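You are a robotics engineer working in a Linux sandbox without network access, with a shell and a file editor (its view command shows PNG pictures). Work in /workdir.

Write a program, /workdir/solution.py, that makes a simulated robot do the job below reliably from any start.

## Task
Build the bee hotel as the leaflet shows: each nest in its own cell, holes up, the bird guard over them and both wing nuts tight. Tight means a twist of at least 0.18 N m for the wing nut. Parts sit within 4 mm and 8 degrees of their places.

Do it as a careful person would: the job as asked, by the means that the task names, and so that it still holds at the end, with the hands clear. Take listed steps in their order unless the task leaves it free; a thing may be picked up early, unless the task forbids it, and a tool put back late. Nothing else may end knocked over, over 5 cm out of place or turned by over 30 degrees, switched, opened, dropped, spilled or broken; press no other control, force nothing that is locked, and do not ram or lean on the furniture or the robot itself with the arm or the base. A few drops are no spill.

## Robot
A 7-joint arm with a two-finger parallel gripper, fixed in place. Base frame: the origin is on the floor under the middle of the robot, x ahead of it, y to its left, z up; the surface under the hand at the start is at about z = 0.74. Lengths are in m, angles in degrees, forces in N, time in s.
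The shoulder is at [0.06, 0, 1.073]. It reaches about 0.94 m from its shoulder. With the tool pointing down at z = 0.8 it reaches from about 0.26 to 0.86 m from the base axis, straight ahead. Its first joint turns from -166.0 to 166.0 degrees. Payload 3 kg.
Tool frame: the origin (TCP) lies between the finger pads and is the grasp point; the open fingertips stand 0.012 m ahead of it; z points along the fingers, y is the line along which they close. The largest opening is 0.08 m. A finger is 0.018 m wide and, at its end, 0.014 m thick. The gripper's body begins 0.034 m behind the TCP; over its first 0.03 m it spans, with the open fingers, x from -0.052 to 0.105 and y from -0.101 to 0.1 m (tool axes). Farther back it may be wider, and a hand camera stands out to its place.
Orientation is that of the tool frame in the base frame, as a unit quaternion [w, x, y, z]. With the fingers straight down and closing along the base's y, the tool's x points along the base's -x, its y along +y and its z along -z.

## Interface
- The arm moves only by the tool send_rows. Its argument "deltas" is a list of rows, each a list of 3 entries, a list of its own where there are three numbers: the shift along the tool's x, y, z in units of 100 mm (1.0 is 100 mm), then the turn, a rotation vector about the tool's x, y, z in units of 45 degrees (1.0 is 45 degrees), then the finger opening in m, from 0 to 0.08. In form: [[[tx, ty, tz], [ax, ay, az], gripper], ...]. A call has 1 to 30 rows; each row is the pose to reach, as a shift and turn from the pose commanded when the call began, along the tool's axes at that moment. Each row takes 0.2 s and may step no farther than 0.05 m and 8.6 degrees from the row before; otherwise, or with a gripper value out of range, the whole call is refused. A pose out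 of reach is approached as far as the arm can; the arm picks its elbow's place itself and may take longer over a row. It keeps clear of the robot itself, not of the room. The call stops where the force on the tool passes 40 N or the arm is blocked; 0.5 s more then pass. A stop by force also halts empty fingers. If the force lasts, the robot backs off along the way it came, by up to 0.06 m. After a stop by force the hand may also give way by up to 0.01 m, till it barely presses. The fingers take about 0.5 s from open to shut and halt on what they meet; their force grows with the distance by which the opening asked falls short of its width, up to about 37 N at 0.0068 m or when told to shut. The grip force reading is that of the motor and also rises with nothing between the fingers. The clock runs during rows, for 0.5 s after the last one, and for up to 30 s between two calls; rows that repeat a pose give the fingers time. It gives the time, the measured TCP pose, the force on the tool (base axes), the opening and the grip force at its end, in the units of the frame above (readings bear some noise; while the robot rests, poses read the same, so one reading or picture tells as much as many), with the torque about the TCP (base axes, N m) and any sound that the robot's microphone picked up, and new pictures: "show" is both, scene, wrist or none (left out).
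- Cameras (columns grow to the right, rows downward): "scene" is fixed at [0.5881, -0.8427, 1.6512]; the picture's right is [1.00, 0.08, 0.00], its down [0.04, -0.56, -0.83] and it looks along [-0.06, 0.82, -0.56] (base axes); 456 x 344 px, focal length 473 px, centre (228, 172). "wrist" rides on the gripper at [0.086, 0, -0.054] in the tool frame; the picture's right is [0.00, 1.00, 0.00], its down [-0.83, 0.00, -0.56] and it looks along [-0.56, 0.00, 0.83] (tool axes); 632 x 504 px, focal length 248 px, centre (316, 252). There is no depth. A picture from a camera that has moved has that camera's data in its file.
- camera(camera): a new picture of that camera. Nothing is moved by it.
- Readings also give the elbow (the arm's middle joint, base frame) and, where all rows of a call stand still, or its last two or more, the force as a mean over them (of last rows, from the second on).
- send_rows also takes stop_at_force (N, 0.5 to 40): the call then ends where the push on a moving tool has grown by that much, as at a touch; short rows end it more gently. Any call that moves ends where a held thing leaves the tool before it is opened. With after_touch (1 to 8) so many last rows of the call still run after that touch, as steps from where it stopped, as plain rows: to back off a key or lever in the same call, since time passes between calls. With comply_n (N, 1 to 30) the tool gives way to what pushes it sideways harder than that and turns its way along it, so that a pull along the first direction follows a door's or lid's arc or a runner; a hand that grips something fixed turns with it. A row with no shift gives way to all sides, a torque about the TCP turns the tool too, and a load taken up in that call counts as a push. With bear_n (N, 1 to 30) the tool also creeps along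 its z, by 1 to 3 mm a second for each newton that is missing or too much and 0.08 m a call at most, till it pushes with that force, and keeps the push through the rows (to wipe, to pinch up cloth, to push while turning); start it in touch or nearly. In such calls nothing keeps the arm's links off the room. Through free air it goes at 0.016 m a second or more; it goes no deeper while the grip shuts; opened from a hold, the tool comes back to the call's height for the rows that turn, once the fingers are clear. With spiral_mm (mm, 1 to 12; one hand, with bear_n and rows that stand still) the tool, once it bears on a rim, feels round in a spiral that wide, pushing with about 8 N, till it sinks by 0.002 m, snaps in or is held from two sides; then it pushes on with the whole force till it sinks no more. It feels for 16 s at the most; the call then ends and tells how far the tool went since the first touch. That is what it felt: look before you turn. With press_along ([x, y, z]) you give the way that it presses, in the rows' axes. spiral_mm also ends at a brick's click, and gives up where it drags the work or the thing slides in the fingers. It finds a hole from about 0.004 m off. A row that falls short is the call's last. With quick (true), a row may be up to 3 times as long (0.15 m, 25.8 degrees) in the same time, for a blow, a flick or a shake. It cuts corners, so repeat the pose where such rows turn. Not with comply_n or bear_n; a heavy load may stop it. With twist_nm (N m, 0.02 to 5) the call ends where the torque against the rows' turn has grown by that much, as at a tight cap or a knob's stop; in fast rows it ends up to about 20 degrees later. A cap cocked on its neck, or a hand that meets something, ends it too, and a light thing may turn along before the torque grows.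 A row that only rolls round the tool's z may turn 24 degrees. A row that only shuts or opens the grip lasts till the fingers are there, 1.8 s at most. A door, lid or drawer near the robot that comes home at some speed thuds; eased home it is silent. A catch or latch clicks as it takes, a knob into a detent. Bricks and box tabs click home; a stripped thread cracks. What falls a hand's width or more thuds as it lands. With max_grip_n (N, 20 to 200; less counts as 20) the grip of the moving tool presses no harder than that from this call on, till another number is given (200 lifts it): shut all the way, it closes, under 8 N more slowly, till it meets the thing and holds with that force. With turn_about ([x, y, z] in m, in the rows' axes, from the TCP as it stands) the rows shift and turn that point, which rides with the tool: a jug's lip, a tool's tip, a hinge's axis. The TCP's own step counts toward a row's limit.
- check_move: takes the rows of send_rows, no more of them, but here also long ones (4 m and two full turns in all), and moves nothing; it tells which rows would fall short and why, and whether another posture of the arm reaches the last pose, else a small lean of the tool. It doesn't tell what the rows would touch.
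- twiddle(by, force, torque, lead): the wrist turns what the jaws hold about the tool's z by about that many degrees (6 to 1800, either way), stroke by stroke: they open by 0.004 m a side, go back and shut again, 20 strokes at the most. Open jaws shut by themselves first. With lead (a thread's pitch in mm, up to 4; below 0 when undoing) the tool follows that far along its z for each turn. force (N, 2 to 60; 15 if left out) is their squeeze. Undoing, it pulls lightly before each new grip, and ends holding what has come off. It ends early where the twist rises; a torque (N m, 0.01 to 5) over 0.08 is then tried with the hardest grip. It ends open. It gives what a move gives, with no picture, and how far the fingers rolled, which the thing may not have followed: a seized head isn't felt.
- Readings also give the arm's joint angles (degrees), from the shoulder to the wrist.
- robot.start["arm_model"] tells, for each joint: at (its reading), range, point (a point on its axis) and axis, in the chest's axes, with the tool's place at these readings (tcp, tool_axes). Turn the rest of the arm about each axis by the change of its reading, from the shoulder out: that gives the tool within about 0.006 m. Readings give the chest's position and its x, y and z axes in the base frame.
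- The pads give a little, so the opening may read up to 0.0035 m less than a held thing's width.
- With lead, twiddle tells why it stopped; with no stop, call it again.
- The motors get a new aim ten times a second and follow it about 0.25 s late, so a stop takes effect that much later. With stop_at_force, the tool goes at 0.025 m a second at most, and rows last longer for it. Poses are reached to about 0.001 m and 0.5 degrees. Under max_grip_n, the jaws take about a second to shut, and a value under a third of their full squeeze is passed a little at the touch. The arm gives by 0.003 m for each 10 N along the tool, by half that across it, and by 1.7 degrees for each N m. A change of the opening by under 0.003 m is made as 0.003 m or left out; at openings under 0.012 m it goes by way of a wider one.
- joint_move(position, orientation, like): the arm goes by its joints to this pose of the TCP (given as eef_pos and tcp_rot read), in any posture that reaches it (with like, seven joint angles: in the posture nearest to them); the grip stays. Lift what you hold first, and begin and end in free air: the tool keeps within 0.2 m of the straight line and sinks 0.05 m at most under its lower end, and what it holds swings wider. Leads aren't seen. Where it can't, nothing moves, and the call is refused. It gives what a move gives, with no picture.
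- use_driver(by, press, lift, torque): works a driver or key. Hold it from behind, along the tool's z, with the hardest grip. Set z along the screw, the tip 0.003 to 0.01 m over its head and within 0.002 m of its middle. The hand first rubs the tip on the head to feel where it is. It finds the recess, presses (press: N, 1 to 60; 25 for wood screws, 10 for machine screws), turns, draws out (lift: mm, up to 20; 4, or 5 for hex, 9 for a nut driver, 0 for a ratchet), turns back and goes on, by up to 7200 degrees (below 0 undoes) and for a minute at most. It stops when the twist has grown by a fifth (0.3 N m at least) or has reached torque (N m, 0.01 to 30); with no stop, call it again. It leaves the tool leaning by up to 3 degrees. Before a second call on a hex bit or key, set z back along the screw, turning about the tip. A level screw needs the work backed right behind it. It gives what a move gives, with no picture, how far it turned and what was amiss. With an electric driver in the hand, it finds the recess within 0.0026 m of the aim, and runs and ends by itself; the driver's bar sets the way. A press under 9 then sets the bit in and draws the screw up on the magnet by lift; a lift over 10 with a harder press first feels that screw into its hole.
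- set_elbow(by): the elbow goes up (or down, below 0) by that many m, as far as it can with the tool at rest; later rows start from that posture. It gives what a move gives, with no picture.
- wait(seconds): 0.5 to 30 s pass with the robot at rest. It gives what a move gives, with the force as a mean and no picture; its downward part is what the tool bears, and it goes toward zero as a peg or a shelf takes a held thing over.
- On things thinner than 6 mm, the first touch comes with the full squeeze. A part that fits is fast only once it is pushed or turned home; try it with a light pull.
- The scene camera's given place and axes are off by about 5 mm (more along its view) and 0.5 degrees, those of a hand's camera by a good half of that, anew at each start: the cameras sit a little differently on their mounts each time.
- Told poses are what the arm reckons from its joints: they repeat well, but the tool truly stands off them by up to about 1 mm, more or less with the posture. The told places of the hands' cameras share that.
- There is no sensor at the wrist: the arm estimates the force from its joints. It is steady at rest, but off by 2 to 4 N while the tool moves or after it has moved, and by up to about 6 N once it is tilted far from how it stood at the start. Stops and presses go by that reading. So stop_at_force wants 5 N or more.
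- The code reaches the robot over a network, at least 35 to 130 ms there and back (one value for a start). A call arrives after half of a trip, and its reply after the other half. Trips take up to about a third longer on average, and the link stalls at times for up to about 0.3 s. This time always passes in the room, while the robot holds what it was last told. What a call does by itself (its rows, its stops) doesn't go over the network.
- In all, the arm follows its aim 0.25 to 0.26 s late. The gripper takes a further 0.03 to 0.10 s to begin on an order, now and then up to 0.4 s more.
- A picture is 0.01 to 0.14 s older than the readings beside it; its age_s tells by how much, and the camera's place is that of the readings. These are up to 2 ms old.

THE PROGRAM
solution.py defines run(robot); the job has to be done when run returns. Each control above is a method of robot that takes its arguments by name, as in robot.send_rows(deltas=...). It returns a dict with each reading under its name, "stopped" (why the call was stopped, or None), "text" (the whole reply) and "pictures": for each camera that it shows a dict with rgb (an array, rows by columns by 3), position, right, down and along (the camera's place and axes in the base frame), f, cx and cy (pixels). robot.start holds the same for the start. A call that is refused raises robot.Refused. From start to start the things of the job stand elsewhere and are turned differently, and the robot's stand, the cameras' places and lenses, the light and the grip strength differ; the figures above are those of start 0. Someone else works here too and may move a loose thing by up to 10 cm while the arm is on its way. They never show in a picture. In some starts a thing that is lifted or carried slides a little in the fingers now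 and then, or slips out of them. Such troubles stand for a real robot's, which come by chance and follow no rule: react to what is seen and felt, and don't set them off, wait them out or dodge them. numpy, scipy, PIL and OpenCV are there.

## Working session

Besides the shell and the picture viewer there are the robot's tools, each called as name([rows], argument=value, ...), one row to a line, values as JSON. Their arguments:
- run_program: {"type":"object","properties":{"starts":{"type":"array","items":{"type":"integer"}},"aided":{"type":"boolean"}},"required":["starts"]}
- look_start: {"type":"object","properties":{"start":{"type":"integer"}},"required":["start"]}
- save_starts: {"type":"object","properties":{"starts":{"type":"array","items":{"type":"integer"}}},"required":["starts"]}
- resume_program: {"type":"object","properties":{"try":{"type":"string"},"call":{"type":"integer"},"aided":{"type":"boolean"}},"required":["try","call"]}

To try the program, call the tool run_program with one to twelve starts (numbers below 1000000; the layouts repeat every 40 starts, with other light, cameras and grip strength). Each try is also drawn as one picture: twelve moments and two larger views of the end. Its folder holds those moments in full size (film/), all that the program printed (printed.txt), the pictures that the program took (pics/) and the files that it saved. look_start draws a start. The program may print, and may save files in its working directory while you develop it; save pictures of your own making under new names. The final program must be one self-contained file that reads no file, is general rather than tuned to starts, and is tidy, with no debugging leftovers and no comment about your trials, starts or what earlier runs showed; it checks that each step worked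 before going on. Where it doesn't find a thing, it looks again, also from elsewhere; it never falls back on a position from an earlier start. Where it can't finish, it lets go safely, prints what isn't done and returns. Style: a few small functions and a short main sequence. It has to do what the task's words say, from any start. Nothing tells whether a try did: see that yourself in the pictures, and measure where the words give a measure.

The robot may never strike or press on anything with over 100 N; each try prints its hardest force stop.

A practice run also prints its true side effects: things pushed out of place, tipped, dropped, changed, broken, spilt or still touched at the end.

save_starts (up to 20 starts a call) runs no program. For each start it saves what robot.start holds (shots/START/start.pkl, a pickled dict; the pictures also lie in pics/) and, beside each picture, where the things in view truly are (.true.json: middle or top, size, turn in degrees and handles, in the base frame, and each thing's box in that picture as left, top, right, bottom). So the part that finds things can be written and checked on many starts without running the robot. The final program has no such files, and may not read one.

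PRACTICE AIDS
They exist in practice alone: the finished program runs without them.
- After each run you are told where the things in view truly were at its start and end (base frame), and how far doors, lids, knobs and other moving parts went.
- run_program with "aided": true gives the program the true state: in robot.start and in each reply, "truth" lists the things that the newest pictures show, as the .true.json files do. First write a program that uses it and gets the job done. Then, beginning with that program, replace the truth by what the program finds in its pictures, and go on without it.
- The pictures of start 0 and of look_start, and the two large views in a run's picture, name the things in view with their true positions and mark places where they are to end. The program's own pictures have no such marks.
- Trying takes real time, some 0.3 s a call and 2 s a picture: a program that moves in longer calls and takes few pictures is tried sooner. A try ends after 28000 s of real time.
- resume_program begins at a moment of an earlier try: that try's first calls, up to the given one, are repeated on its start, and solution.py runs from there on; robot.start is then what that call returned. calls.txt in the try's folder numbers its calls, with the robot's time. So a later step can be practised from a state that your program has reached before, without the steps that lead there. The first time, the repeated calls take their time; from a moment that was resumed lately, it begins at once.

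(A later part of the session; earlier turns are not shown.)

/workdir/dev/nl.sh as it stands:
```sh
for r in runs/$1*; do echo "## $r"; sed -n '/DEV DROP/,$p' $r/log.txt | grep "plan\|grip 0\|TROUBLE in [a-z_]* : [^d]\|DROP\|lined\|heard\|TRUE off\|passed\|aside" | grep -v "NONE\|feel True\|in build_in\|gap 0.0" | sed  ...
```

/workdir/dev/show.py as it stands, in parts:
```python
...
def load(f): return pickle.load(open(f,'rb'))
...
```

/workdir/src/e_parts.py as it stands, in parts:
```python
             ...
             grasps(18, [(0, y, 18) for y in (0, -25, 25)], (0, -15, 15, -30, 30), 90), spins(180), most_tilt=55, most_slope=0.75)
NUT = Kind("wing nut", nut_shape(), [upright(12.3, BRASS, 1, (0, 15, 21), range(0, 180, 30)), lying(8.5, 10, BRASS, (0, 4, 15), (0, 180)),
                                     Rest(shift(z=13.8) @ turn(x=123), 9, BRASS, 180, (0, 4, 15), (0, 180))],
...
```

```bash
cd /workdir; for s in 2 6 13 25; do echo "## $s"; grep -v "   fit\|pose off\|TRUE held\|grip \|feel True" runs/051_start$s/log.txt | awk '/DEV DROP/{f=1} f' | grep -v "TRUE off\|plan wing nut NONE\|dev drop\|recovered\|reviewed\|twist reading\|lined up\|twist_nm" | sed 's/CALL send_rows//; s/eef_pos.*j: //; s/np.float64//; s/array//; s/wing nut/N/; s/  */ /g' | cut -c1-135 | uniq -f1 | head -26; done; grep -h "SET" runs/051*/log.txt | head
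```

```text
## 2
[144] === DEV DROP N 13 21
[153] find N (([531., 270., 751.]), (1.0)) [(0.28, 0.36, 0.88), (0.17, 0.36, 0.7), (0.14, 0.36, 0.62)]
[153] plan N [566.69 -0.93 776.5 0. 0. -42.88] g [-0. -0. 15.5] w 17 goal [553.89 53.21 882. ] up 1.0 
[165] {} | [40.0, 15.9, -17.7, 124.9, 6.9, 40.1, 20.2] ; heard: thud
[165] === DEV DROP N 7 20
[174] find N (([666., 93., 747.]), (0.0)) [(0.29, 0.5, 0.76), (0.29, 0.5, 0.76), (0.29, 0.5, 0.76)]
[174] plan_drag N at [531.25 269.49 750.47] up 1.00 [542.4 29.95 776.11 28.97 7.79 105.05] pull [ 44.11 -78.45 0. ] 
[176] elbow [0.245, 0.0952, 1.3249] model [ 251. 81. 1325.] j3 -7.4 
[180] === dragged N True to [575.36 191.04 750.47] 
[180] === build_in N False t=321.8 
[187] find N (([544., 257., 751.]), (1.0)) [(0.27, 0.33, 0.91), (0.27, 0.33, 0.91), (0.16, 0.33, 0.7)]
[187] plan N [548.1 28.02 755. 0. -0. 71.14] g [-0. 0. 15.] w 39 goal [670. 24. 740.] up 1.0 
[207] === set_aside N True fallen False 
[207] === build_in N False t=365.2 (4.0s)
[213] plan N [670.17 23.92 754.21 0. 0. -22.14] g [-0. 0. 15.5] w 17 goal [553.95 53.23 882. ] up 1.0 
[231] {'stop_at_force': 8.0} | [84.0, 18.0, -30.7, 126.1, 14.2, 39.0, -8.5] ; stopped in row 2: the force on the tool changed by as muc
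[231] feel False left [-0.57 0.59 5.33] 
[235] === build_in N True t=406.5 
[325] === tighten True z=136.1 t=570.4 
[325] plan_drag N at [666.06 93.06 748.48] up -0.01 [608.54 9.02 768.62 0. -0. 35.98] pull [ 27.94 -10.91 0. ] 
[330] {'stop_at_force': 6} | [42.7, 45.5, -33.6, 110.4, 41.1, 36.9, -62.3] ; stopped in row 7: the force on the tool changed by as much
[330] feel False left [-2.02 -1.19 4.88] 
[332] === dragged N True to [691.99 80.96 748.48] 
[332] === build_in N False t=588.4 
[338] find N (([667., 94., 748.]), (0.0)) [(0.25, 0.5, 0.7), (0.25, 0.5, 0.7), (0.25, 0.5, 0.7)]
[338] plan N [611.1 8.93 754.04 -0.59 -0.86 47.5 ] g [-1.67 -5.16 7.6 ] w 17 goal [392.28 12.87 775.3 ] up -0.0 (2.0s)
## 6
[143] === DEV DROP N 10 18
[152] find N (([450., 332., 751.]), (1.0)) [(0.34, 0.43, 0.88), (0.27, 0.43, 0.8), (0.19, 0.43, 0.66)]
[152] plan N [512.24 40.41 755.5 0. -0. 86.12] g [-0. 0. 15.5] w 17 goal [488.57 59.49 882. ] up 1.0 
[167] {'stop_at_force': 8.0} | [128.0, 17.7, -66.7, 138.4, 27.2, 37.6, -91.9] ; stopped in row 3: the force on the tool changed by as m
[167] feel False left [-1.4 0.02 -0.63] 
[168] {'stop_at_force': 8.0} | [127.8, 17.5, -66.5, 138.4, 27.1, 37.6, -91.7] ; stopped in row 2: the force on the tool changed by as m
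[168] feel False left [ 0. -0.1 7. ] 
[172] === build_in N True t=297.1 
[242] === tighten True z=133.9 t=444.5 
[242] plan N [487.07 7.13 776.5 0. 0. 127.65] g [ 0. -0. 15.5] w 17 goal [606.08 56.19 882. ] up 1.0 
[253] {} | [159.9, -38.3, -113.9, 119.5, -45.3, 52.9, -61.3] ; heard: thud
[253] === DEV DROP N 10 19
[262] find N (([525., 288., 751.]), (1.0)) [(0.36, 0.44, 0.9), (0.23, 0.44, 0.73), (0.2, 0.44, 0.67)]
[262] plan N [546.84 31.83 755.5 0. -0. 101.56] g [ 0. 0. 15.5] w 17 goal [603.17 55.5 882. ] up 1.0 
[272] {} | [163.7, -75.2, -92.0, 111.1, -76.9, 82.6, -34.7] ; out of reach, approached as far as the arm can: row 10 (row 10: joint 1 a
[272] TROUBLE in line_up : the arm did not arrive (out of reach)
[272] TROUBLE in build_in : the arm did not arrive (out of reach)
[275] unwound [52.9, -10.1, -1.0, 122.8, 0.0, 67.3, -45.3] 
[280] put down 
[293] plan N [667.57 23.74 753.83 0.22 -0.13 45.04] g [ 0. 0. 15.5] w 17 goal [602.03 55.52 882. ] up 1.0 
[309] {'stop_at_force': 8.0} | [60.1, 22.3, -4.7, 115.8, 2.7, 41.7, -73.9] ; stopped in row 2: the force on the tool changed by as much
[309] feel False left [-0.18 0.56 5.49] 
[313] === build_in N True t=572.6 
[422] === tighten True z=133.7 t=775.5 
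## 13
[153] === DEV DROP N 9 16
[162] find N (([503., 433., 747.]), (-0.0)) [(0.32, 0.5, 0.8), (0.28, 0.5, 0.75), (0.27, 0.5, 0.74)]
[162] plan N [497.65 18.91 775.09 0. 0. 119.59] g [ 0. 0. 15.5] w 17 goal [577.33 62.89 882. ] up 1.0 
[173] {} | [86.6, 17.2, -24.4, 120.6, 10.3, 43.9, -73.2] ; heard: thud
[173] === DEV DROP N 12 17
[182] find N (([516., 428., 741.]), (-0.7)) [(0.31, 0.5, 0.78), (0.25, 0.5, 0.71), (0.23, 0.5, 0.68)]
[182] plan_drag N at [503.89 432.84 748.92] up -0.00 NONE 
[182] === dragged N False to [503.89 432.84 748.92] 
[182] plan N [623.4 44.35 754.14 -3.24 -1.02 103.01] g [-1.9 -4.85 7.48] w 17 goal [433.86 42.32 775.3 ] up -0.0 
[202] === set_aside N True fallen True 
[202] === build_in N False t=365.9 (2.4s)
[202] plan N [435.77 40.36 782.22 14.84 2.16 98.27] g [-0. 6.92 15. ] w 39 goal [610.02 3.48 744.3 ] up 0.9 
[216] elbow [0.31, 0.0089, 1.282] model [ 305. -30. 1287.] j3 -17.0 SET 
[224] === set_aside N True fallen False 
[224] === build_in N False t=403.2 
[230] plan N [609.9 3.22 753.5 -0. -0. 2.29] g [-0. 0. 15.55] w 17 goal [577.27 62.89 882. ] up 1.0 
[246] {'stop_at_force': 8.0} | [57.1, 18.5, 5.8, 121.8, -2.4, 39.4, -64.7] ; stopped in row 2: the force on the tool changed by as much
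[246] feel False left [-0.96 -0.52 6.38] 
[250] === build_in N True t=443.7 
[322] === tighten True z=133.6 t=592.0 
[322] plan_drag N at [516.35 428.49 749.19] up -0.66 [623.18 43.14 774.53 0. -0. 46.86] pull [ 22.51 -19.83 0. ] 
[328] === dragged N True to [538.87 408.66 749.19] 
[328] === build_in N False t=608.8 
[334] find case (([398., 556., 813.]), (1.0)) [(0.25, 0.31, 0.91), (0.03, 0.18, 0.44), (0.03, 0.18, 0.4)]
[334] find N (([488., 455., 747.]), (0.0)) [(0.35, 0.5, 0.83), (0.35, 0.5, 0.83), (0.35, 0.5, 0.83)]
[334] plan N [627.82 46.49 758.14 22.24 21.57 -40.97] g [-2.86 -9.23 15.01] w 39 goal [670.02 7.53 744.3 ] up 0.9 
## 25
[143] === DEV DROP N 9 17
[152] find N (([638., 259., 748.]), (-0.0)) [(0.36, 0.5, 0.84), (0.35, 0.5, 0.84), (0.35, 0.5, 0.84)]
[152] plan N [595.18 4.54 776.5 -0. -0. 130.34] g [-0. 0. 15.5] w 17 goal [632.26 41.97 882. ] up 1.0 
[163] {} | [24.0, 23.8, 6.1, 112.1, -3.8, 44.3, -44.1] ; heard: thud
[163] === DEV DROP N 8 17
[172] find N (([630., 218., 751.]), (1.0)) [(0.32, 0.42, 0.88), (0.21, 0.42, 0.71), (0.17, 0.42, 0.64)]
[172] plan_drag N at [637.74 258.77 748.5 ] up -0.04 [631.46 24.6 768.9 -0. -0. -24.6 ] pull [-2.96 29.85 0. ] (3.2s)
[176] {'stop_at_force': 6} | [35.0, 41.4, -10.2, 107.3, 12.7, 32.3, 16.6] ; stopped in row 7: the force on the tool changed by as much 
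[176] feel False left [-3.46 0.36 3.9 ] 
[178] === dragged N True to [631.31 288.98 748.5 ] (3.3s)
[178] === build_in N False t=337.3 (3.3s)
[184] find N (([638., 260., 747.]), (-0.0)) [(0.33, 0.5, 0.82), (0.33, 0.5, 0.81), (0.33, 0.5, 0.81)]
[184] plan N [632.76 24.48 753.85 0.66 0.21 15.19] g [-1.64 -5.06 7.44] w 17 goal [435.77 19.68 775.3 ] up 0.0 
[203] === set_aside N True fallen True 
[203] === build_in N False t=391.3 (16.4s)
[203] plan N [442.41 17.92 782.22 13.35 6.85 117.16] g [ 0. 6.92 15. ] w 39 goal [670.02 -8.47 744.3 ] up 0.9 
[206] elbow [0.2039, 0.056, 1.361] model [ 210. 31. 1361.] j3 -19.4 
[210] {'stop_at_force': 8.0} | [24.9, 31.3, -15.5, 122.9, 34.6, 65.5, -155.5] ; stopped in row 7: the force on the tool changed by as m
[210] feel False left [-3.07 1.02 6.37] 
[210] TROUBLE in set_aside : the fingers met something at the N
[210] TROUBLE in build_in : the fingers met something at the N
[219] plan N [443.48 17.56 781.49 20.46 14.14 122.46] g [-1.14 9.23 10.69] w 39 goal [670.02 -8.47 744.3 ] up 0.9 
[233] elbow [0.3479, -0.0619, 1.2153] model [ 329. -111. 1221.] j3 -22.6 SET 
[241] === set_aside N True fallen False 
[241] === build_in N False t=460.6 
[247] plan N [670.13 -8.91 754.93 0. -0. -4.94] g [ 0. 0. 15.5] w 17 goal [632.26 41.97 882. ] up 1.0 
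[216]   elbow [0.31, 0.0089, 1.282] model [ 305.  -30. 1287.] j3 -17.0 SET 
[370]   elbow [0.3479, -0.037, 1.223] model [ 328.   65. 1248.] j3 -140.5 SET 
[233]   elbow [0.3479, -0.0619, 1.2153] model [ 329. -111. 1221.] j3 -22.6 SET 
```

```bash
cd /workdir && grep -v "   fit\|pose off\|TRUE held\|grip \|feel True" runs/051_start13/log.txt | awk -F'[][]' '$2>=334' | grep -v "plan wing nut NONE\|dev drop\|recovered\|reviewed\|twist reading\|twist_nm" | sed 's/CALL send_rows//; s/eef_pos.*j: //; s/np.float64//; s/array//; s/wing nut/N/; s/  */ /g' | cut -c1-165 | uniq -f1 | head -34; python - <<'EOF'
import pickle
for s in (2,6,13,25):
    T=pickle.load(open(f'/workdir/runs/051_start{s}/truth.pkl','rb')); last=None; out=[]
    for n in sorted(T):
        c=[(x['centre'][:2],x['yaw']) for x in T[n] if 'case' in x['name']]
        if c and (last is None or abs(c[0][1]-last[1])>1.5 or abs(c[0][0][0]-last[0][0])>0.003): out.append((n,c[0])); last=c[0]
    print(s,out)
EOF
grep "=== tighten\|=== build_in wing nut True" runs/051_start25/log.txt
```

```text
[334] TRUE off long divider [ -4.87 -12.72 0.5 ] at [0.365, 0.539, 0.788] tilt 0
[334] TRUE off short divider [ 0.59 -9.09 0.5 ] at [0.352, 0.565, 0.788] tilt 0
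[334] TRUE off short divider [ -9.33 -15.36 0.5 ] at [0.379, 0.514, 0.788] tilt 0
[334] TRUE off bird guard [ -3.87 -10.72 0.65] at [0.366, 0.541, 0.869] tilt 0
[334] TRUE off N [-8.29 -2.02 3.4 ] at [0.311, 0.512, 0.888] tilt 0
[334] TRUE off N [-50.87 46.34 -1.19] at [0.488, 0.455, 0.748] tilt 90
[334] TRUE off spacer [-10.82 0.1 0.5 ] at [0.312, 0.513, 0.842] tilt 0
[334] TRUE off spacer [ 3.08 -22.55 0.5 ] at [0.42, 0.568, 0.842] tilt 0
[334] find case (([398., 556., 813.]), (1.0)) [(0.25, 0.31, 0.91), (0.03, 0.18, 0.44), (0.03, 0.18, 0.4)]
[334] find N (([488., 455., 747.]), (0.0)) [(0.35, 0.5, 0.83), (0.35, 0.5, 0.83), (0.35, 0.5, 0.83)]
[334] plan N [627.82 46.49 758.14 22.24 21.57 -40.97] g [-2.86 -9.23 15.01] w 39 goal [670.02 7.53 744.3 ] up 0.9 
[338] elbow [0.2312, 0.208, 1.257] model [ 261. 173. 1263.] j3 -21.1 
[344] TROUBLE in set_aside : the fingers missed the N
[344] TROUBLE in build_in : the fingers missed the N
[348] TRUE off N [-17.24 -0.04 2.56] at [0.471, 0.455, 0.751] tilt 0
[352] find N (([471., 455., 749.]), (1.0)) [(0.41, 0.5, 0.91), (0.41, 0.5, 0.9), (0.4, 0.5, 0.9)]
[352] === set_aside N False fallen False 
[352] plan_drag N at [471.09 455.06 748.93] up 1.00 [ 623.22 47.08 774.73 43.01 -13.22 -107.08] pull [ 68.41 -58.49 0. ] 
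[355] elbow [0.2189, 0.184, 1.292] model [ 247. 148. 1297.] j3 -19.8 
[357] {'stop_at_force': 6} | [52.8, 43.5, -16.1, 106.1, 78.0, 56.8, 40.2] ; stopped in row 7: the force on the tool changed by as much as was asked; now lies on the 
[357] feel False left [0.01 1.3 5.67] 
[359] === dragged N True to [539.51 397.87 748.93] 
[359] === build_in N False t=707.3 (5.7s)
[361] TRUE off N [-77.51 55.13 2.07] at [0.462, 0.453, 0.751] tilt 0
[365] find N (([462., 453., 749.]), (1.0)) [(0.46, 0.5, 0.96), (0.46, 0.5, 0.96), (0.46, 0.5, 0.96)]
[365] === set_aside N False fallen False 
[365] plan_drag N at [461.93 452.85 749.11] up 1.00 NONE 
[365] === dragged N False to [461.93 452.85 749.11] 
[381] find N (([463., 452., 751.]), (1.0)) [(0.29, 0.35, 0.91), (0.22, 0.35, 0.79), (0.2, 0.35, 0.76)]
[381] TROUBLE in build_in : the hand can't get at the N
[390] === set_aside N False fallen False 
[390] plan_drag N at [462.53 451.98 751. ] up 1.00 NONE 
[390] === dragged N False to [462.53 451.98 751. ] 
[406] find N (([462., 452., 751.]), (1.0)) [(0.31, 0.39, 0.89), (0.22, 0.39, 0.75), (0.19, 0.39, 0.7)]
2 [(2, ([0.468, 0.384], -128.0)), (334, ([0.447, 0.368], -145.0))]
6 [(3, ([0.379, 0.487], -48.0)), (244, ([0.381, 0.481], -52.0))]
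13 [(3, ([0.397, 0.575], -51.0)), (330, ([0.397, 0.556], -63.0))]
25 [(3, ([0.457, 0.487], 47.0)), (349, ([0.464, 0.499], 38.0)), (388, ([0.4, 0.537], 32.0))]
[267] === build_in wing nut True t=502.4 
[340] === tighten True z=134.7 t=655.0 
[438] === build_in wing nut True t=850.4 
[504] === tighten True z=134.1 t=992.8 
```

```bash
cd /workdir && cat dev/build.sh && wc -l src/*.py && cat src/i_handle.py
```

```text
#!/bin/bash
# usage: dev/build.sh file...   (default: the clean build of all of src)
cd /workdir
if [ $# -eq 0 ]; then cat src/*.py | grep -v LOGF | python -c "
import sys,re
s=sys.stdin.read()
s=re.sub(r'\n+# -----',r'\n\n\n# -----',s).rstrip()+'\n'
sys.stdout.write(s)" > solution.py; else cat "$@" > solution.py; fi
python -m py_compile solution.py && wc -l solution.py
  100 src/a_geometry.py
  143 src/b_arm.py
  222 src/c_shapes.py
  150 src/d_vision.py
  141 src/e_parts.py
  177 src/f_search.py
  214 src/g_plan.py
  164 src/h_bench.py
  306 src/i_handle.py
   29 src/j_main.py
 1646 total
# ---------------------------------------------------------------- handling

TIGHT, THREAD, NUT_DOWN = 0.3, 1.0, 136.5
MOTTLED = 0.17


def lift_clear(obstacles, shape, pose, room):
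    """The least height to raise a shape by, so that it has the given room there and above."""
    return next((by + 3 for by in range(150, 0, -3) if obstacles.room(shape, raised(pose, by)) < room), 3)


def shut_on(arm, thing, width):
    arm.grip(0)
    if abs(arm.gap + 1 - width) > 3.5:
        thing.lost = thing.seat is None
        raise Trouble(f"the fingers missed the {thing.kind.name}")


def take(bench, thing, reach, grasp, width):
    """Looks closely at a thing and shuts the fingers on it; fingers that come askew square it up."""
    arm, top = bench.arm, thing.skin[:, 2].max()
    arm.aim = OPEN
    far = bench.look_at(np.r_[thing.middle[:2], top], 240 if thing.kind in (GUARD, LONG) else 190, [polar(thing.pose @ reach)[5]])
    bench.expect(thing, far)
    above = max(top + 22 - lowest(fingers_shape(0), thing.pose @ reach),
                lift_clear(Obstacles(bench.besides(thing)), hand_shape(OPEN), thing.pose @ reach, 15))
    bench.travel(raised(thing.pose @ reach, above))
    near = [bench.look()]
    bench.expect(thing, near)
    bench.refit(thing, near + far, 2)
    hand = thing.pose @ reach
    arm.aim = min(width + max(12, 42 * abs(hand[2, 1])), OPEN)
    arm.go(raised(hand, above - 8))
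    if not arm.feel(hand) and arm.pose[2, 3] > hand[2, 3] + 3.5:
        raise Trouble(f"the fingers met something at the {thing.kind.name}")
    if thing.kind is NUT and thing.fallen:
        arm.feel(raised(hand, -2))
    shut_on(arm, thing, width)
    thing.pose = hand @ inverse(grasp)


def pick(bench, thing, reach, grasp, width):
    thing.tries += (thing.pose @ reach,)
    take(bench, thing, reach, grasp, width)
    bench.held, bench.grasp = thing, grasp
    clear = lift_clear(Obstacles(bench.besides(thing)), thing.shape, thing.pose, 8)
    bench.arm.go(raised(bench.arm.pose, 30 + min(50, clear)))


def check_grasp(bench, view):
    """Measures how the held thing sits between the fingers; tells whether the view shows it."""
    held, slacks = bench.held, ((1, 0.5, 1, 0.7, 0.7, 0.7), (5, 0.6, 7, 1.5, 8, 1.5), (18, 0.6, 10, 1.5, 14, 1.5))
    pose, share = tightest_fit(held.shape, held.pose, [view], slacks, bench.besides(held), view.hand)
    if share > 0.4:
        held.pose, bench.grasp = pose, inverse(pose) @ view.hand
    return share > 0.4


def line_up(bench, goal_of, on_case):
    """Brings the held thing just over its goal, by the camera; gives its pose at the goal and the release height."""
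    held = bench.held
    for attempt in range(6):
        obstacles = Obstacles(bench.besides(held))
        way = setting(held.kind, bench.grasp, bench.arm.gap + 1, goal_of(), obstacles, bench.arm.pose if attempt else None, 5)
        if not way:
            raise Trouble(f"the {held.kind.name} can't be set down from this grasp")
        _, pose, rise = way
        above = lift_clear(obstacles, held.shape, pose, 5) + (15 if attempt == 0 else 0)
        hand = raised(pose @ bench.grasp, max(above, rise))
        if attempt > 1 and max(apart(bench.arm.pose, hand), *abs(six_of(inverse(bench.arm.pose) @ hand)[3:])) < 0.3 * (attempt + 1):
            bench.arm.go(hand)
            return pose, rise
        (bench.arm.go if attempt else bench.travel)(hand)
        view = bench.look()
        if not check_grasp(bench, view) and on_case:
            raise Trouble(f"the {held.kind.name} does not sit in the fingers as it should")
        if on_case:
            bench.expect(bench.case, [view])
    raise Trouble(f"the {held.kind.name} does not line up")


def let_go(bench):
    arm = bench.arm
    arm.grip(arm.gap + 8)
    bench.held = None
    arm.go(raised(arm.pose, 75))


def screw(arm, press):
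    """Turns the held nut down as far as the wrist goes; tells whether it got there without a rise of the twist."""
    degrees = polar(arm.pose)[5] + 85
    return arm.roll(degrees, degrees / 360 * THREAD + press, twist_nm=0.35)


def start_thread(arm):
    """Presses the held nut on its stud and gives it a first turn; gives that turn."""
    arm.feel(raised(arm.pose, -7))
    before = bearing(arm.pose[:3, 0])
    screw(arm, 1)
    return turn(z=bearing(arm.pose[:3, 0]) - before)


def put(bench, goal_of, on_case):
    """Lowers the held thing to its goal and lets go. Where it is blocked, tries a little to the sides,
    first along the camera's line of sight, where its place in the fingers is least sure."""
    arm, held = bench.arm, bench.held
    for ahead, sideways in ((0, 0), (0, 0), (1.3, 0), (-1.3, 0), (2.6, 0), (-2.6, 0), (0, 1), (0, -1)):
        across = unit(arm.pose[:3, 1] * [1, 1, 0])
        aside = shift(*(ahead * cross(UP, across) + sideways * across))
        pose, rise = line_up(bench, lambda: aside @ goal_of(), on_case)
        start, end, pose = arm.pose, raised(pose @ bench.grasp, rise), inverse(aside) @ pose
        threading = on_case and held.kind is NUT
        if arm.feel(end) or arm.pose[2, 3] < end[2, 3] + (1.5 if threading else 4.5):
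            held.pose = pose @ start_thread(arm) if threading else pose
            return let_go(bench)
        arm.go(start)
    raise Trouble(f"the {held.kind.name} does not go in")


def put_down(bench):
    """Lays the held thing on a free place, however it sits in the fingers."""
    arm, held = bench.arm, bench.held
    for leaning, place in product((1, 0.5, 0), free_places(held, bench.besides(held), bench.table)):
        *leans, spin = polar(arm.pose)[3:]
        hand = from_polar(*polar(place)[:2], TABLE + 230, *np.multiply(leaning, leans), np.clip(spin, -75, 165))
        with suppress(Trouble):
            bench.travel(shift(*(spot(place) - apply(hand @ inverse(bench.grasp), held.shape.middle))[:2]) @ hand)
            break
    arm.feel(raised(arm.pose, TABLE + 3 - lowest(hand_shape(0), arm.pose)))
    held.pose, held.lost = arm.pose @ inverse(bench.grasp), True
    let_go(bench)


def sits_in(thing, goal):
    off = thing.middle - apply(goal, thing.shape.middle)
    tilts = [norm(six_of(inverse(goal @ twin) @ thing.pose)[3:5]) for twin in thing.kind.twins]
    return norm(off[:2]) < 3.5 and -9 < off[2] < 5 and min(tilts) < 9


def confirm(bench, thing):
    """Checks on a fresh picture that a thing is where it was put."""
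    slacks = (1, 1, 6, 1, 1, 2), (4, 4, 6, 1, 1, 2)
    pose, share = tightest_fit(thing.shape, thing.pose, [bench.look()], slacks, bench.besides(thing))
    if share < 0.8 * thing.kind.least_share or not sits_in(Thing(thing.kind, pose), thing.pose):
        raise Trouble(f"the {thing.kind.name} is not where it was put")


def mottle(views, pose, others):
    """How speckled the top of a lying nest looks; for a hidden top, a value between plain and holed."""
    view = max(views, key=lambda view: unit(spot(view.camera) - spot(pose)) @ pose[:3, 2])
    face = apply(pose, [(x, y, 90) for x, y in product(range(-18, 19), repeat=2) if np.hypot(x, y) < 21])
    face = face[view.shows(face, others)]
    if len(face) < 500 or unit(spot(view.camera) - face[0]) @ pose[:3, 2] < 0.3:
        return MOTTLED
    pairs = [face + step * unit(cross(UP, pose[:3, 2])) for step in (-1.5, 1.5)]
    left, right = sample(view.tint, view.pixels(apply(inverse(view.camera), pairs)))[..., 0]
    return (left - right).std()


def find_holes(bench, nest):
    """Looks at both ends of a fallen nest and takes the more mottled one for that with the holes."""
    ends, views = [nest.pose, nest.pose @ flipped(90)], []
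    for end in ends:
        target = apply(end, (0, 0, 170))
        views += bench.look_at(target, 150, [wrap(bearing(-end[:3, 2]) - bearing(target - SHOULDER), -135)])
    if views:
        nest.pose = max(ends, key=lambda end: mottle(views, end, bench.besides(nest)))
        bench.refit(nest, views)


def set_aside(bench, thing):
    """Moves a thing to a free place within easy reach; tells whether the hand can get at it."""
    if thing.kind in NESTS and thing.fallen:
        find_holes(bench, thing)
    way, goal = plan_aside(thing, bench.besides(thing), bench.table) or (None, None)
    if way:
        pick(bench, thing, *way)
        put(bench, lambda: goal, False)
        if thing.kind is NUT and goal[2, 2] > 0.5:
            thing.pose, thing.lost = standing(*thing.middle[:2], TABLE, 0), True
    return bool(way)


def drag_free(bench, thing):
    """Presses the shut fingers on a thing and drags it along; tells whether there is a way to."""
    arm, way = bench.arm, plan_drag(thing, bench.besides(thing), bench.table)
    if way:
        hand, pull = way
        arm.grip(0)
        bench.travel(raised(hand, 8))
        arm.feel(raised(hand, -5), 6, 2)
        arm.send(route(arm.pose, shift(*pull) @ arm.pose, 5), stop_at_force=20)
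        thing.pose, thing.lost = shift(*(spot(arm.pose) - spot(hand))[:2]) @ thing.pose, True
        arm.go(raised(arm.pose, 100))
        arm.aim = OPEN
    return bool(way)


def make_way(bench, thing):
    """Moves a thing that can't be built in from where it is, or else a loose part that is in the hand's way."""
    tall = [other for other in bench.besides(thing) if other.kind in (*NESTS, LONG, SHORT, SPACER) and other.seat is None]
    tall.sort(key=lambda other: other.shape.gaps(apply(inverse(other.pose), [thing.middle]))[0])
    return set_aside(bench, thing) or any(
        plan_aside(thing, bench.besides(thing, *tall[:count + 1]), bench.table) and set_aside(bench, other)
        for count, other in enumerate(tall[:4])) or drag_free(bench, thing)


def build_in(bench, kind, seat):
    """Makes one move toward having a thing of the kind in the seat; gives that thing once it is there."""
    fitting = [thing for thing in bench.things if thing.kind is kind]
    loose = [thing for thing in fitting if thing.seat is None]
    for thing in [bench.case, *loose]:
        bench.search(thing)
    done = next((thing for thing in fitting if (sits_in(thing, bench.case.pose @ seat) if thing in loose
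                                                else apart(thing.seat, seat) < 10)), None)
    for thing in loose:
        ready = not done and not bench.held and (kind in (SPACER, GUARD) or not thing.fallen)
        planned = ready and plan(thing, [bench.case.pose @ seat], bench.besides(thing))
        if planned:
            pick(bench, thing, *planned[0])
    if bench.held:
        done = bench.held
        put(bench, lambda: bench.case.pose @ seat, True)
        confirm(bench, done)
    if done:
        done.seat = inverse(bench.case.pose) @ done.pose
    elif not any(make_way(bench, thing) for thing in loose):
        bench.doubt(loose)
        raise Trouble(f"the hand can't get at the {kind.name}")
    return done


def tighten(bench, nut):
    """Turns a nut down by half turns until the twist that it bears is measured to be tight. The twist is
    the change of the torque as the fingers let go, which the joints' friction doesn't enter."""
    arm, twist, (grasp, width) = bench.arm, 0.0, NUT.grasps[0]
    twin = min(NUT.twins, key=lambda twin: abs(polar(nut.pose @ twin @ grasp)[5] - 85))
    take(bench, nut, twin @ grasp, grasp, width)
    for stroke in range(30):
        if twist > TIGHT / 2 or not screw(arm, 1 if stroke == 0 else 0):
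            arm.roll(8 if twist > TIGHT / 2 else 4, stride=3)
            held = arm.twist_at_rest()
            arm.grip(26)
            twist = held - arm.twist_at_rest()
        nut.pose = arm.pose @ inverse(grasp)
        nut.seat = inverse(bench.case.pose) @ nut.pose
        if twist > TIGHT or nut.seat[2, 3] < NUT_DOWN - 3:
            break
        if polar(arm.pose)[5] < -30:
            arm.grip(50)
            arm.roll(-180, stride=23)
        shut_on(arm, nut, width)
    let_go(bench)
    if twist < TIGHT or nut.seat[2, 3] > NUT_DOWN + 4:
        raise Trouble("a wing nut is not tight")
    return True


def screw_on(bench, seat):
    nut = build_in(bench, NUT, seat)
    return nut and tighten(bench, nut)


def free_hand(bench):
    """Gets the hand empty and clear after a trouble."""
    arm, held, twisted = bench.arm, bench.held, "out of reach" in bench.arm.reply["text"]
    if held:
        arm.grip(0)
    if held and arm.gap < 2.5:
        held.pose, held.lost, bench.held = arm.pose @ inverse(bench.grasp), True, None
    if not bench.held:
        arm.grip(arm.gap + 8)
    arm.send(route(arm.pose, raised(arm.pose, np.clip(TABLE + 200 - arm.pose[2, 3], 0, 130)), 20))
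    if twisted or "out of reach" in arm.reply["text"]:
        arm.unwind(from_polar(500, polar(arm.pose)[1], 1120, 0, 0, 45))
    if bench.held:
        put_down(bench)


def recover(bench):
    """Frees the hand and looks anew at the things round it; a held thing is kept while the case is sought."""
    place = spot(bench.arm.pose)
    if not (bench.held and bench.case.lost):
        free_hand(bench)
        bench.arm.aim = OPEN
        if bench.table is not None:
            bench.review(place)


def persist(bench, step, *details):
    """Repeats a step until it tells that it is done, and recovers from its troubles unless one keeps coming back."""
    troubles, shaken = [], False
    for _ in range(30):
        try:
            if shaken:
                recover(bench)
            shaken = False
            if step(bench, *details):
                return
        except (Trouble, bench.arm.robot.Refused) as error:
            troubles, shaken = [*troubles, str(error)], True
            if troubles.count(troubles[-1]) > 7:
                break
    raise Trouble(troubles[-1] if troubles else "the parts are in each other's way")
```

```bash
cd /workdir && cat src/g_plan.py
```

```text
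# ---------------------------------------------------------------- planning

ASKEW = [turn(x=roll, z=yaw) for roll, yaw in product((0, -6, 6, -10, 10), (0, -12, 12, -22, 22))]


class Obstacles:
    """The skin points of some things, and the room that they and the table leave."""

    def __init__(self, things):
        self.points = np.vstack([np.zeros((1, 3)), *(thing.skin for thing in things)])

    def clearance(self, shape, pose):
        local, corners = apply(inverse(pose), self.points), np.vstack(shape.corners)
        near = ((local > corners.min(0) - 30) & (local < corners.max(0) + 30)).all(1)
        return shape.gaps(local[near]).min(initial=30)

    def room(self, shape, pose):
        return min(self.clearance(shape, pose), lowest(shape, pose) - TABLE)

    def room_for_arm(self, hand, opening):
        links = posture(hand)[1]
        axis = np.vstack([beads(a, b, 50) for a, b in zip(links, links[1:])])
        arm = min(cdist(axis, self.points[::7]).min(), axis[:, 2].min() - TABLE) - 65
        return min(arm, self.room(hand_shape(round(opening)), hand))

    def open_above(self, hand, opening):
        return all(self.clearance(hand_shape(round(opening)), raised(hand, by)) > 1 for by in range(20, 121, 20))


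def lowest(shape, pose):
    return apply(pose, np.vstack(shape.corners))[:, 2].min()


def support(point, things):
    """The height of the table, or of the board or the guard where one of them lies under a point."""
    column = np.array([(*point[:2], TABLE + z) for z in np.arange(0, 28, 0.5)])
    within = [thing.shape.gaps(apply(inverse(thing.pose), column)) < 0.1 for thing in things if thing.kind in (BOARD, GUARD)]
    return max([TABLE, *(z for inner in within for z in column[inner, 2])])


def raised(pose, by):
    return shift(z=by) @ pose


def can_rise(hand, height, leeway=0):
    return all(strain(raised(hand, by)) < leeway for by in range(0, height + 1, 35))


def awkwardness(hand):
    return lean(hand) + abs(polar(hand)[5] - 45) / 15 + max(strain(hand) + 12, 0)


def picks(thing, others, daring=False):
    """The ways to reach a thing without touching anything, best first: their costs, the hand's pose on the
    thing before and after the fingers have squared it up, and the width between the fingers.
    Daring ways may come askew, take a spare grasp and stretch the arm."""
    kind, obstacles, options = thing.kind, Obstacles(others), []
    floor = max(TABLE, lowest(thing.shape, thing.pose)) + (4.5 if kind is GUARD else 1.5)
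    ways, skews = ([*kind.grasps, *kind.spare_grasps], ASKEW) if daring else (kind.grasps, [np.eye(4)])
    for twin, (grasp, width), skew in product(kind.twins, ways, skews):
        hand = thing.pose @ twin @ grasp @ skew
        if lean(hand) > 53 or abs(hand[2, 1]) > kind.most_slope:
            continue
        if sum(norm(six_of(inverse(earlier) @ hand)) < 14 for earlier in thing.tries) > 1 or not can_rise(hand, 105, 4 * daring):
            continue
        for rise in max(0, floor - lowest(hand_shape(width + 12), hand)) + np.array([0, 1.5]):
            on_pads = (abs(rise * hand[2, :3]) < (7.5, 1.6, 10)).all()
            room = obstacles.room_for_arm(raised(hand, rise), width + 12) if on_pads else -np.inf
            if room > 1.2 and obstacles.open_above(raised(hand, rise), width + 12):
                reach = inverse(thing.pose) @ raised(hand, rise)
                cost = awkwardness(hand) + 5 * max(9 - room, 0) + 50 * abs(hand[2, 1]) + 2 * norm(six_of(skew))
                options.append((cost, reach, inverse(twin) @ reach @ inverse(skew), width))
            if not -0.5 < room <= 1.2:
                break
    return sorted(options, key=lambda option: option[0])


def setting(kind, grasp, width, goal, obstacles, near=None, leeway=0):
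    """How to bring a thing in this grasp to its goal: the cost, the thing's pose, and the height
    above that pose at which the fingers have to let go. None if there is no way."""
    best = None
    for pose in (goal @ twin for twin in kind.twins if twin[2, 2] > 0):
        hand = pose @ grasp
        cost = awkwardness(hand) - lean(hand) / 2 + (0 if near is None else abs(polar(hand)[5] - polar(near)[5]))
        if lean(hand) < 63 + leeway and can_rise(hand, 140, leeway):
            for rise in range(1, kind.drop + leeway + 1, 2):
                if best and cost + 2 * rise > best[0]:
                    break
                if obstacles.room_for_arm(raised(hand, rise), width + 7) > 2:
                    best = cost + 2 * rise, pose, rise
    return best


def plan(thing, goals, others, daring=False):
    """The best way to take a thing to the first of the goals that it can be brought to, and that goal; or None."""
    obstacles, options = Obstacles(others), picks(thing, others, daring)
    for goal in goals if options else []:
        best, tried = None, {}
        for cost, reach, grasp, width in options:
            if best and cost > best[0]:
                break
            key = tuple(np.round(grasp, 1).flat)
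            if key not in tried:
                tried[key] = setting(thing.kind, grasp, width, goal, obstacles)
            if tried[key] and (not best or cost + tried[key][0] < best[0]):
                best = cost + tried[key][0], reach, grasp, width
        if best:
            return best[1:], goal
    return None


def free_places(thing, others, table):
    """A few poses on the bare table within easy reach and well away from everything; best first."""
    points, rated, places = Obstacles(others).points[::5, :2], [], []
    for radius, azimuth in product(range(430, 680, 30), range(-120, 121, 4)):
        place = SHOULDER[:2] + radius * heading(azimuth)[:2]
        room = min(norm(points - place).min(), 2 * inside(table, place), 150)
        rated.append((room - 0.05 * norm(place - thing.middle[:2]), standing(*place, TABLE, azimuth)))
    for _, place in sorted(rated, key=lambda entry: -entry[0]):
        if not places or (inside(table, spot(place)) > 30 and all(apart(place, other) > 80 for other in places)):
            places.append(place)
    return places[:4]


def cradles(things):
    """Poses of a nut that lies in a groove of the board, where it can't roll onto one wing."""
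    return [board.pose @ standing(x, y, 35.3, yaw) @ turn(x=90) @ shift(z=-11) for board in things if board.kind is BOARD
            for y, x, yaw in product((-120, -62, 0), (-60, -10), (90, 270))]


def goals_aside(thing, others, table):
    """Poses to set a thing aside in: upright, or a step nearer to being stood up, or else just as it lies."""
    kind, obstacles, places = thing.kind, Obstacles(others), free_places(thing, others, table)

    def clear_poses(attitudes, yaws):
        poses = [place @ turn(z=yaw) @ shift(*-apply(attitude, kind.shape.middle)[:2]) @ attitude
                 for attitude, place, yaw in product(attitudes, places, yaws)]
        return [pose for pose in poses if obstacles.room(kind.shape, raised(pose, 10)) > 9]

    nearer = clear_poses([np.eye(4), *kind.slants], range(0, 360 // len(kind.twins), 45))
    for goal in nearer:
        if (thing.fallen or apart(goal, thing.pose) > 70) and picks(Thing(kind, standing(*spot(goal)[:2], TABLE, bearing(goal[:3, 0]))), others):
            yield goal
    attitudes = [*kind.perches, *(rest.attitude for rest in kind.rests[1:])]
    goals = cradles(others) if kind is NUT else clear_poses(attitudes, (0, 180, 30, 210, -30, 150))
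    for _ in range(2 if thing.fallen else 0):
        targets, nearer = nearer, []
        for goal in goals:
            if plan(Thing(kind, goal), targets, others):
                nearer.append(goal)
                yield goal
    if apart(places[0], thing.pose) > 100:
        yield from clear_poses([raised(thing.pose, -lowest(kind.shape, thing.pose))], range(0, 360, 45))


def plan_aside(thing, others, table):
    return (plan(thing, goals_aside(thing, others, table), others)
            or plan(thing, goals_aside(thing, others, table), others, daring=True))


def plan_drag(thing, others, table):
    """The shut hand's pose on top of a thing and the shift that drags it to where it can be picked; or None."""
    obstacles, fixed = Obstacles(others), [other for other in others if other.seat is not None or not other.kind.grasps]

    def clear(hand):
        return obstacles.room_for_arm(hand, 0) > 3 and can_rise(hand, 105, 4)

    crest = thing.skin[thing.skin[:, 2] > thing.skin[:, 2].max() - 1]
    places = [crest.mean(0), *(0.3 * crest.mean(0) + 0.7 * crest[np.argmax(crest @ heading(way))] for way in range(0, 360, 90))]
    hands = [shift(*place) @ pointing(yaw, pitch) @ shift(9 * np.sign(pitch), 0, -12)
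             for place, pitch, yaw in product(places, (0, -15, 15, -30, 30, -45, 45), range(0, 360, 15))]
    hands = [hand for hand in hands if clear(hand) and obstacles.open_above(hand, 0)]
    nearest = min(others, key=lambda other: other.shape.gaps(apply(inverse(other.pose), [thing.middle]))[0])
    needed = min(obstacles.room(thing.shape, raised(thing.pose, 4)), 3) - 2
    for length, way in product((30, 60, 90, 130, 170, 220, 280), bearing(nearest.pose[:3, 0]) + np.arange(0, 360, 22.5)):
        steps = [shift(*(by * heading(way))) for by in range(0, length + 1, 10)]
        moved = Thing(thing.kind, steps[-1] @ thing.pose)
        if hands and all(obstacles.room(thing.shape, raised(step @ thing.pose, 4)) > needed for step in steps):
            for hand in hands if inside(table, moved.middle) > 40 and picks(moved, fixed) else []:
                if all(clear(step @ hand) for step in steps[::-1]):
                    return hand, spot(steps[-1])
    return None


def viewpoint(target, distance, spin, things):
    """A hand pose near the given spin from which the camera has a clear look at a point."""
    obstacles, ray = Obstacles(things), unit(CAMERA[:3, :3] @ (0, -0.2, 1))
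    options = product(range(-90, 181, 30), (0, 15, -20, -40), (distance, distance + 70, distance + 140))
    options = sorted(options, key=lambda option: abs(option[0] - spin) + 3 * abs(option[1]) + option[2])
    for blockers, (yaw, pitch, far) in product((things, []), options):
        axes = pointing(bearing(target - SHOULDER) + yaw, pitch)
        hand = shift(*(target - apply(axes, spot(CAMERA) + far * ray))) @ axes
        eye = spot(hand @ CAMERA)
        hidden = any(t.shape.hides(apply(inverse(t.pose), [target]), apply(inverse(t.pose), eye), -1)[0]
                     for t in blockers if t.skin[:, 2].max() > target[2] + 10 and t.kind is not CASE)
        if not hidden and strain(hand) < 0 and obstacles.room_for_arm(hand, OPEN) > 20:
            return hand
    return None


def detours(start, goal, cruise):
    """Ever wider ways from one pose to another: straight, over the top, and round near the shoulder."""
    if apart(start, goal) < 150:
        yield [goal]
    for height in cruise + np.array([0, 30, 60, 120, 180]):
        yield [*(raised(pose, max(height - pose[2, 3], 0)) for pose in (start, goal)), goal]
    for height, radius, leaning in ((cruise + 30, 740, 0), (cruise + 90, 700, 0), (cruise + 30, 800, 1),
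                                    (cruise + 120, 620, 1), (1130, 520, 0), (1130, 520, 1)):
        ends = [raised(pose, np.clip(height - pose[2, 3], 0, 90)) for pose in (start, goal)]
        tops = [from_polar(min(r, radius), azimuth, max(z, height), leaning * lean_x, leaning * lean_y, np.clip(spin, -45, 135))
                for r, azimuth, z, lean_x, lean_y, spin in map(polar, ends)]
        yield [ends[0], *tops, ends[1], goal]
```

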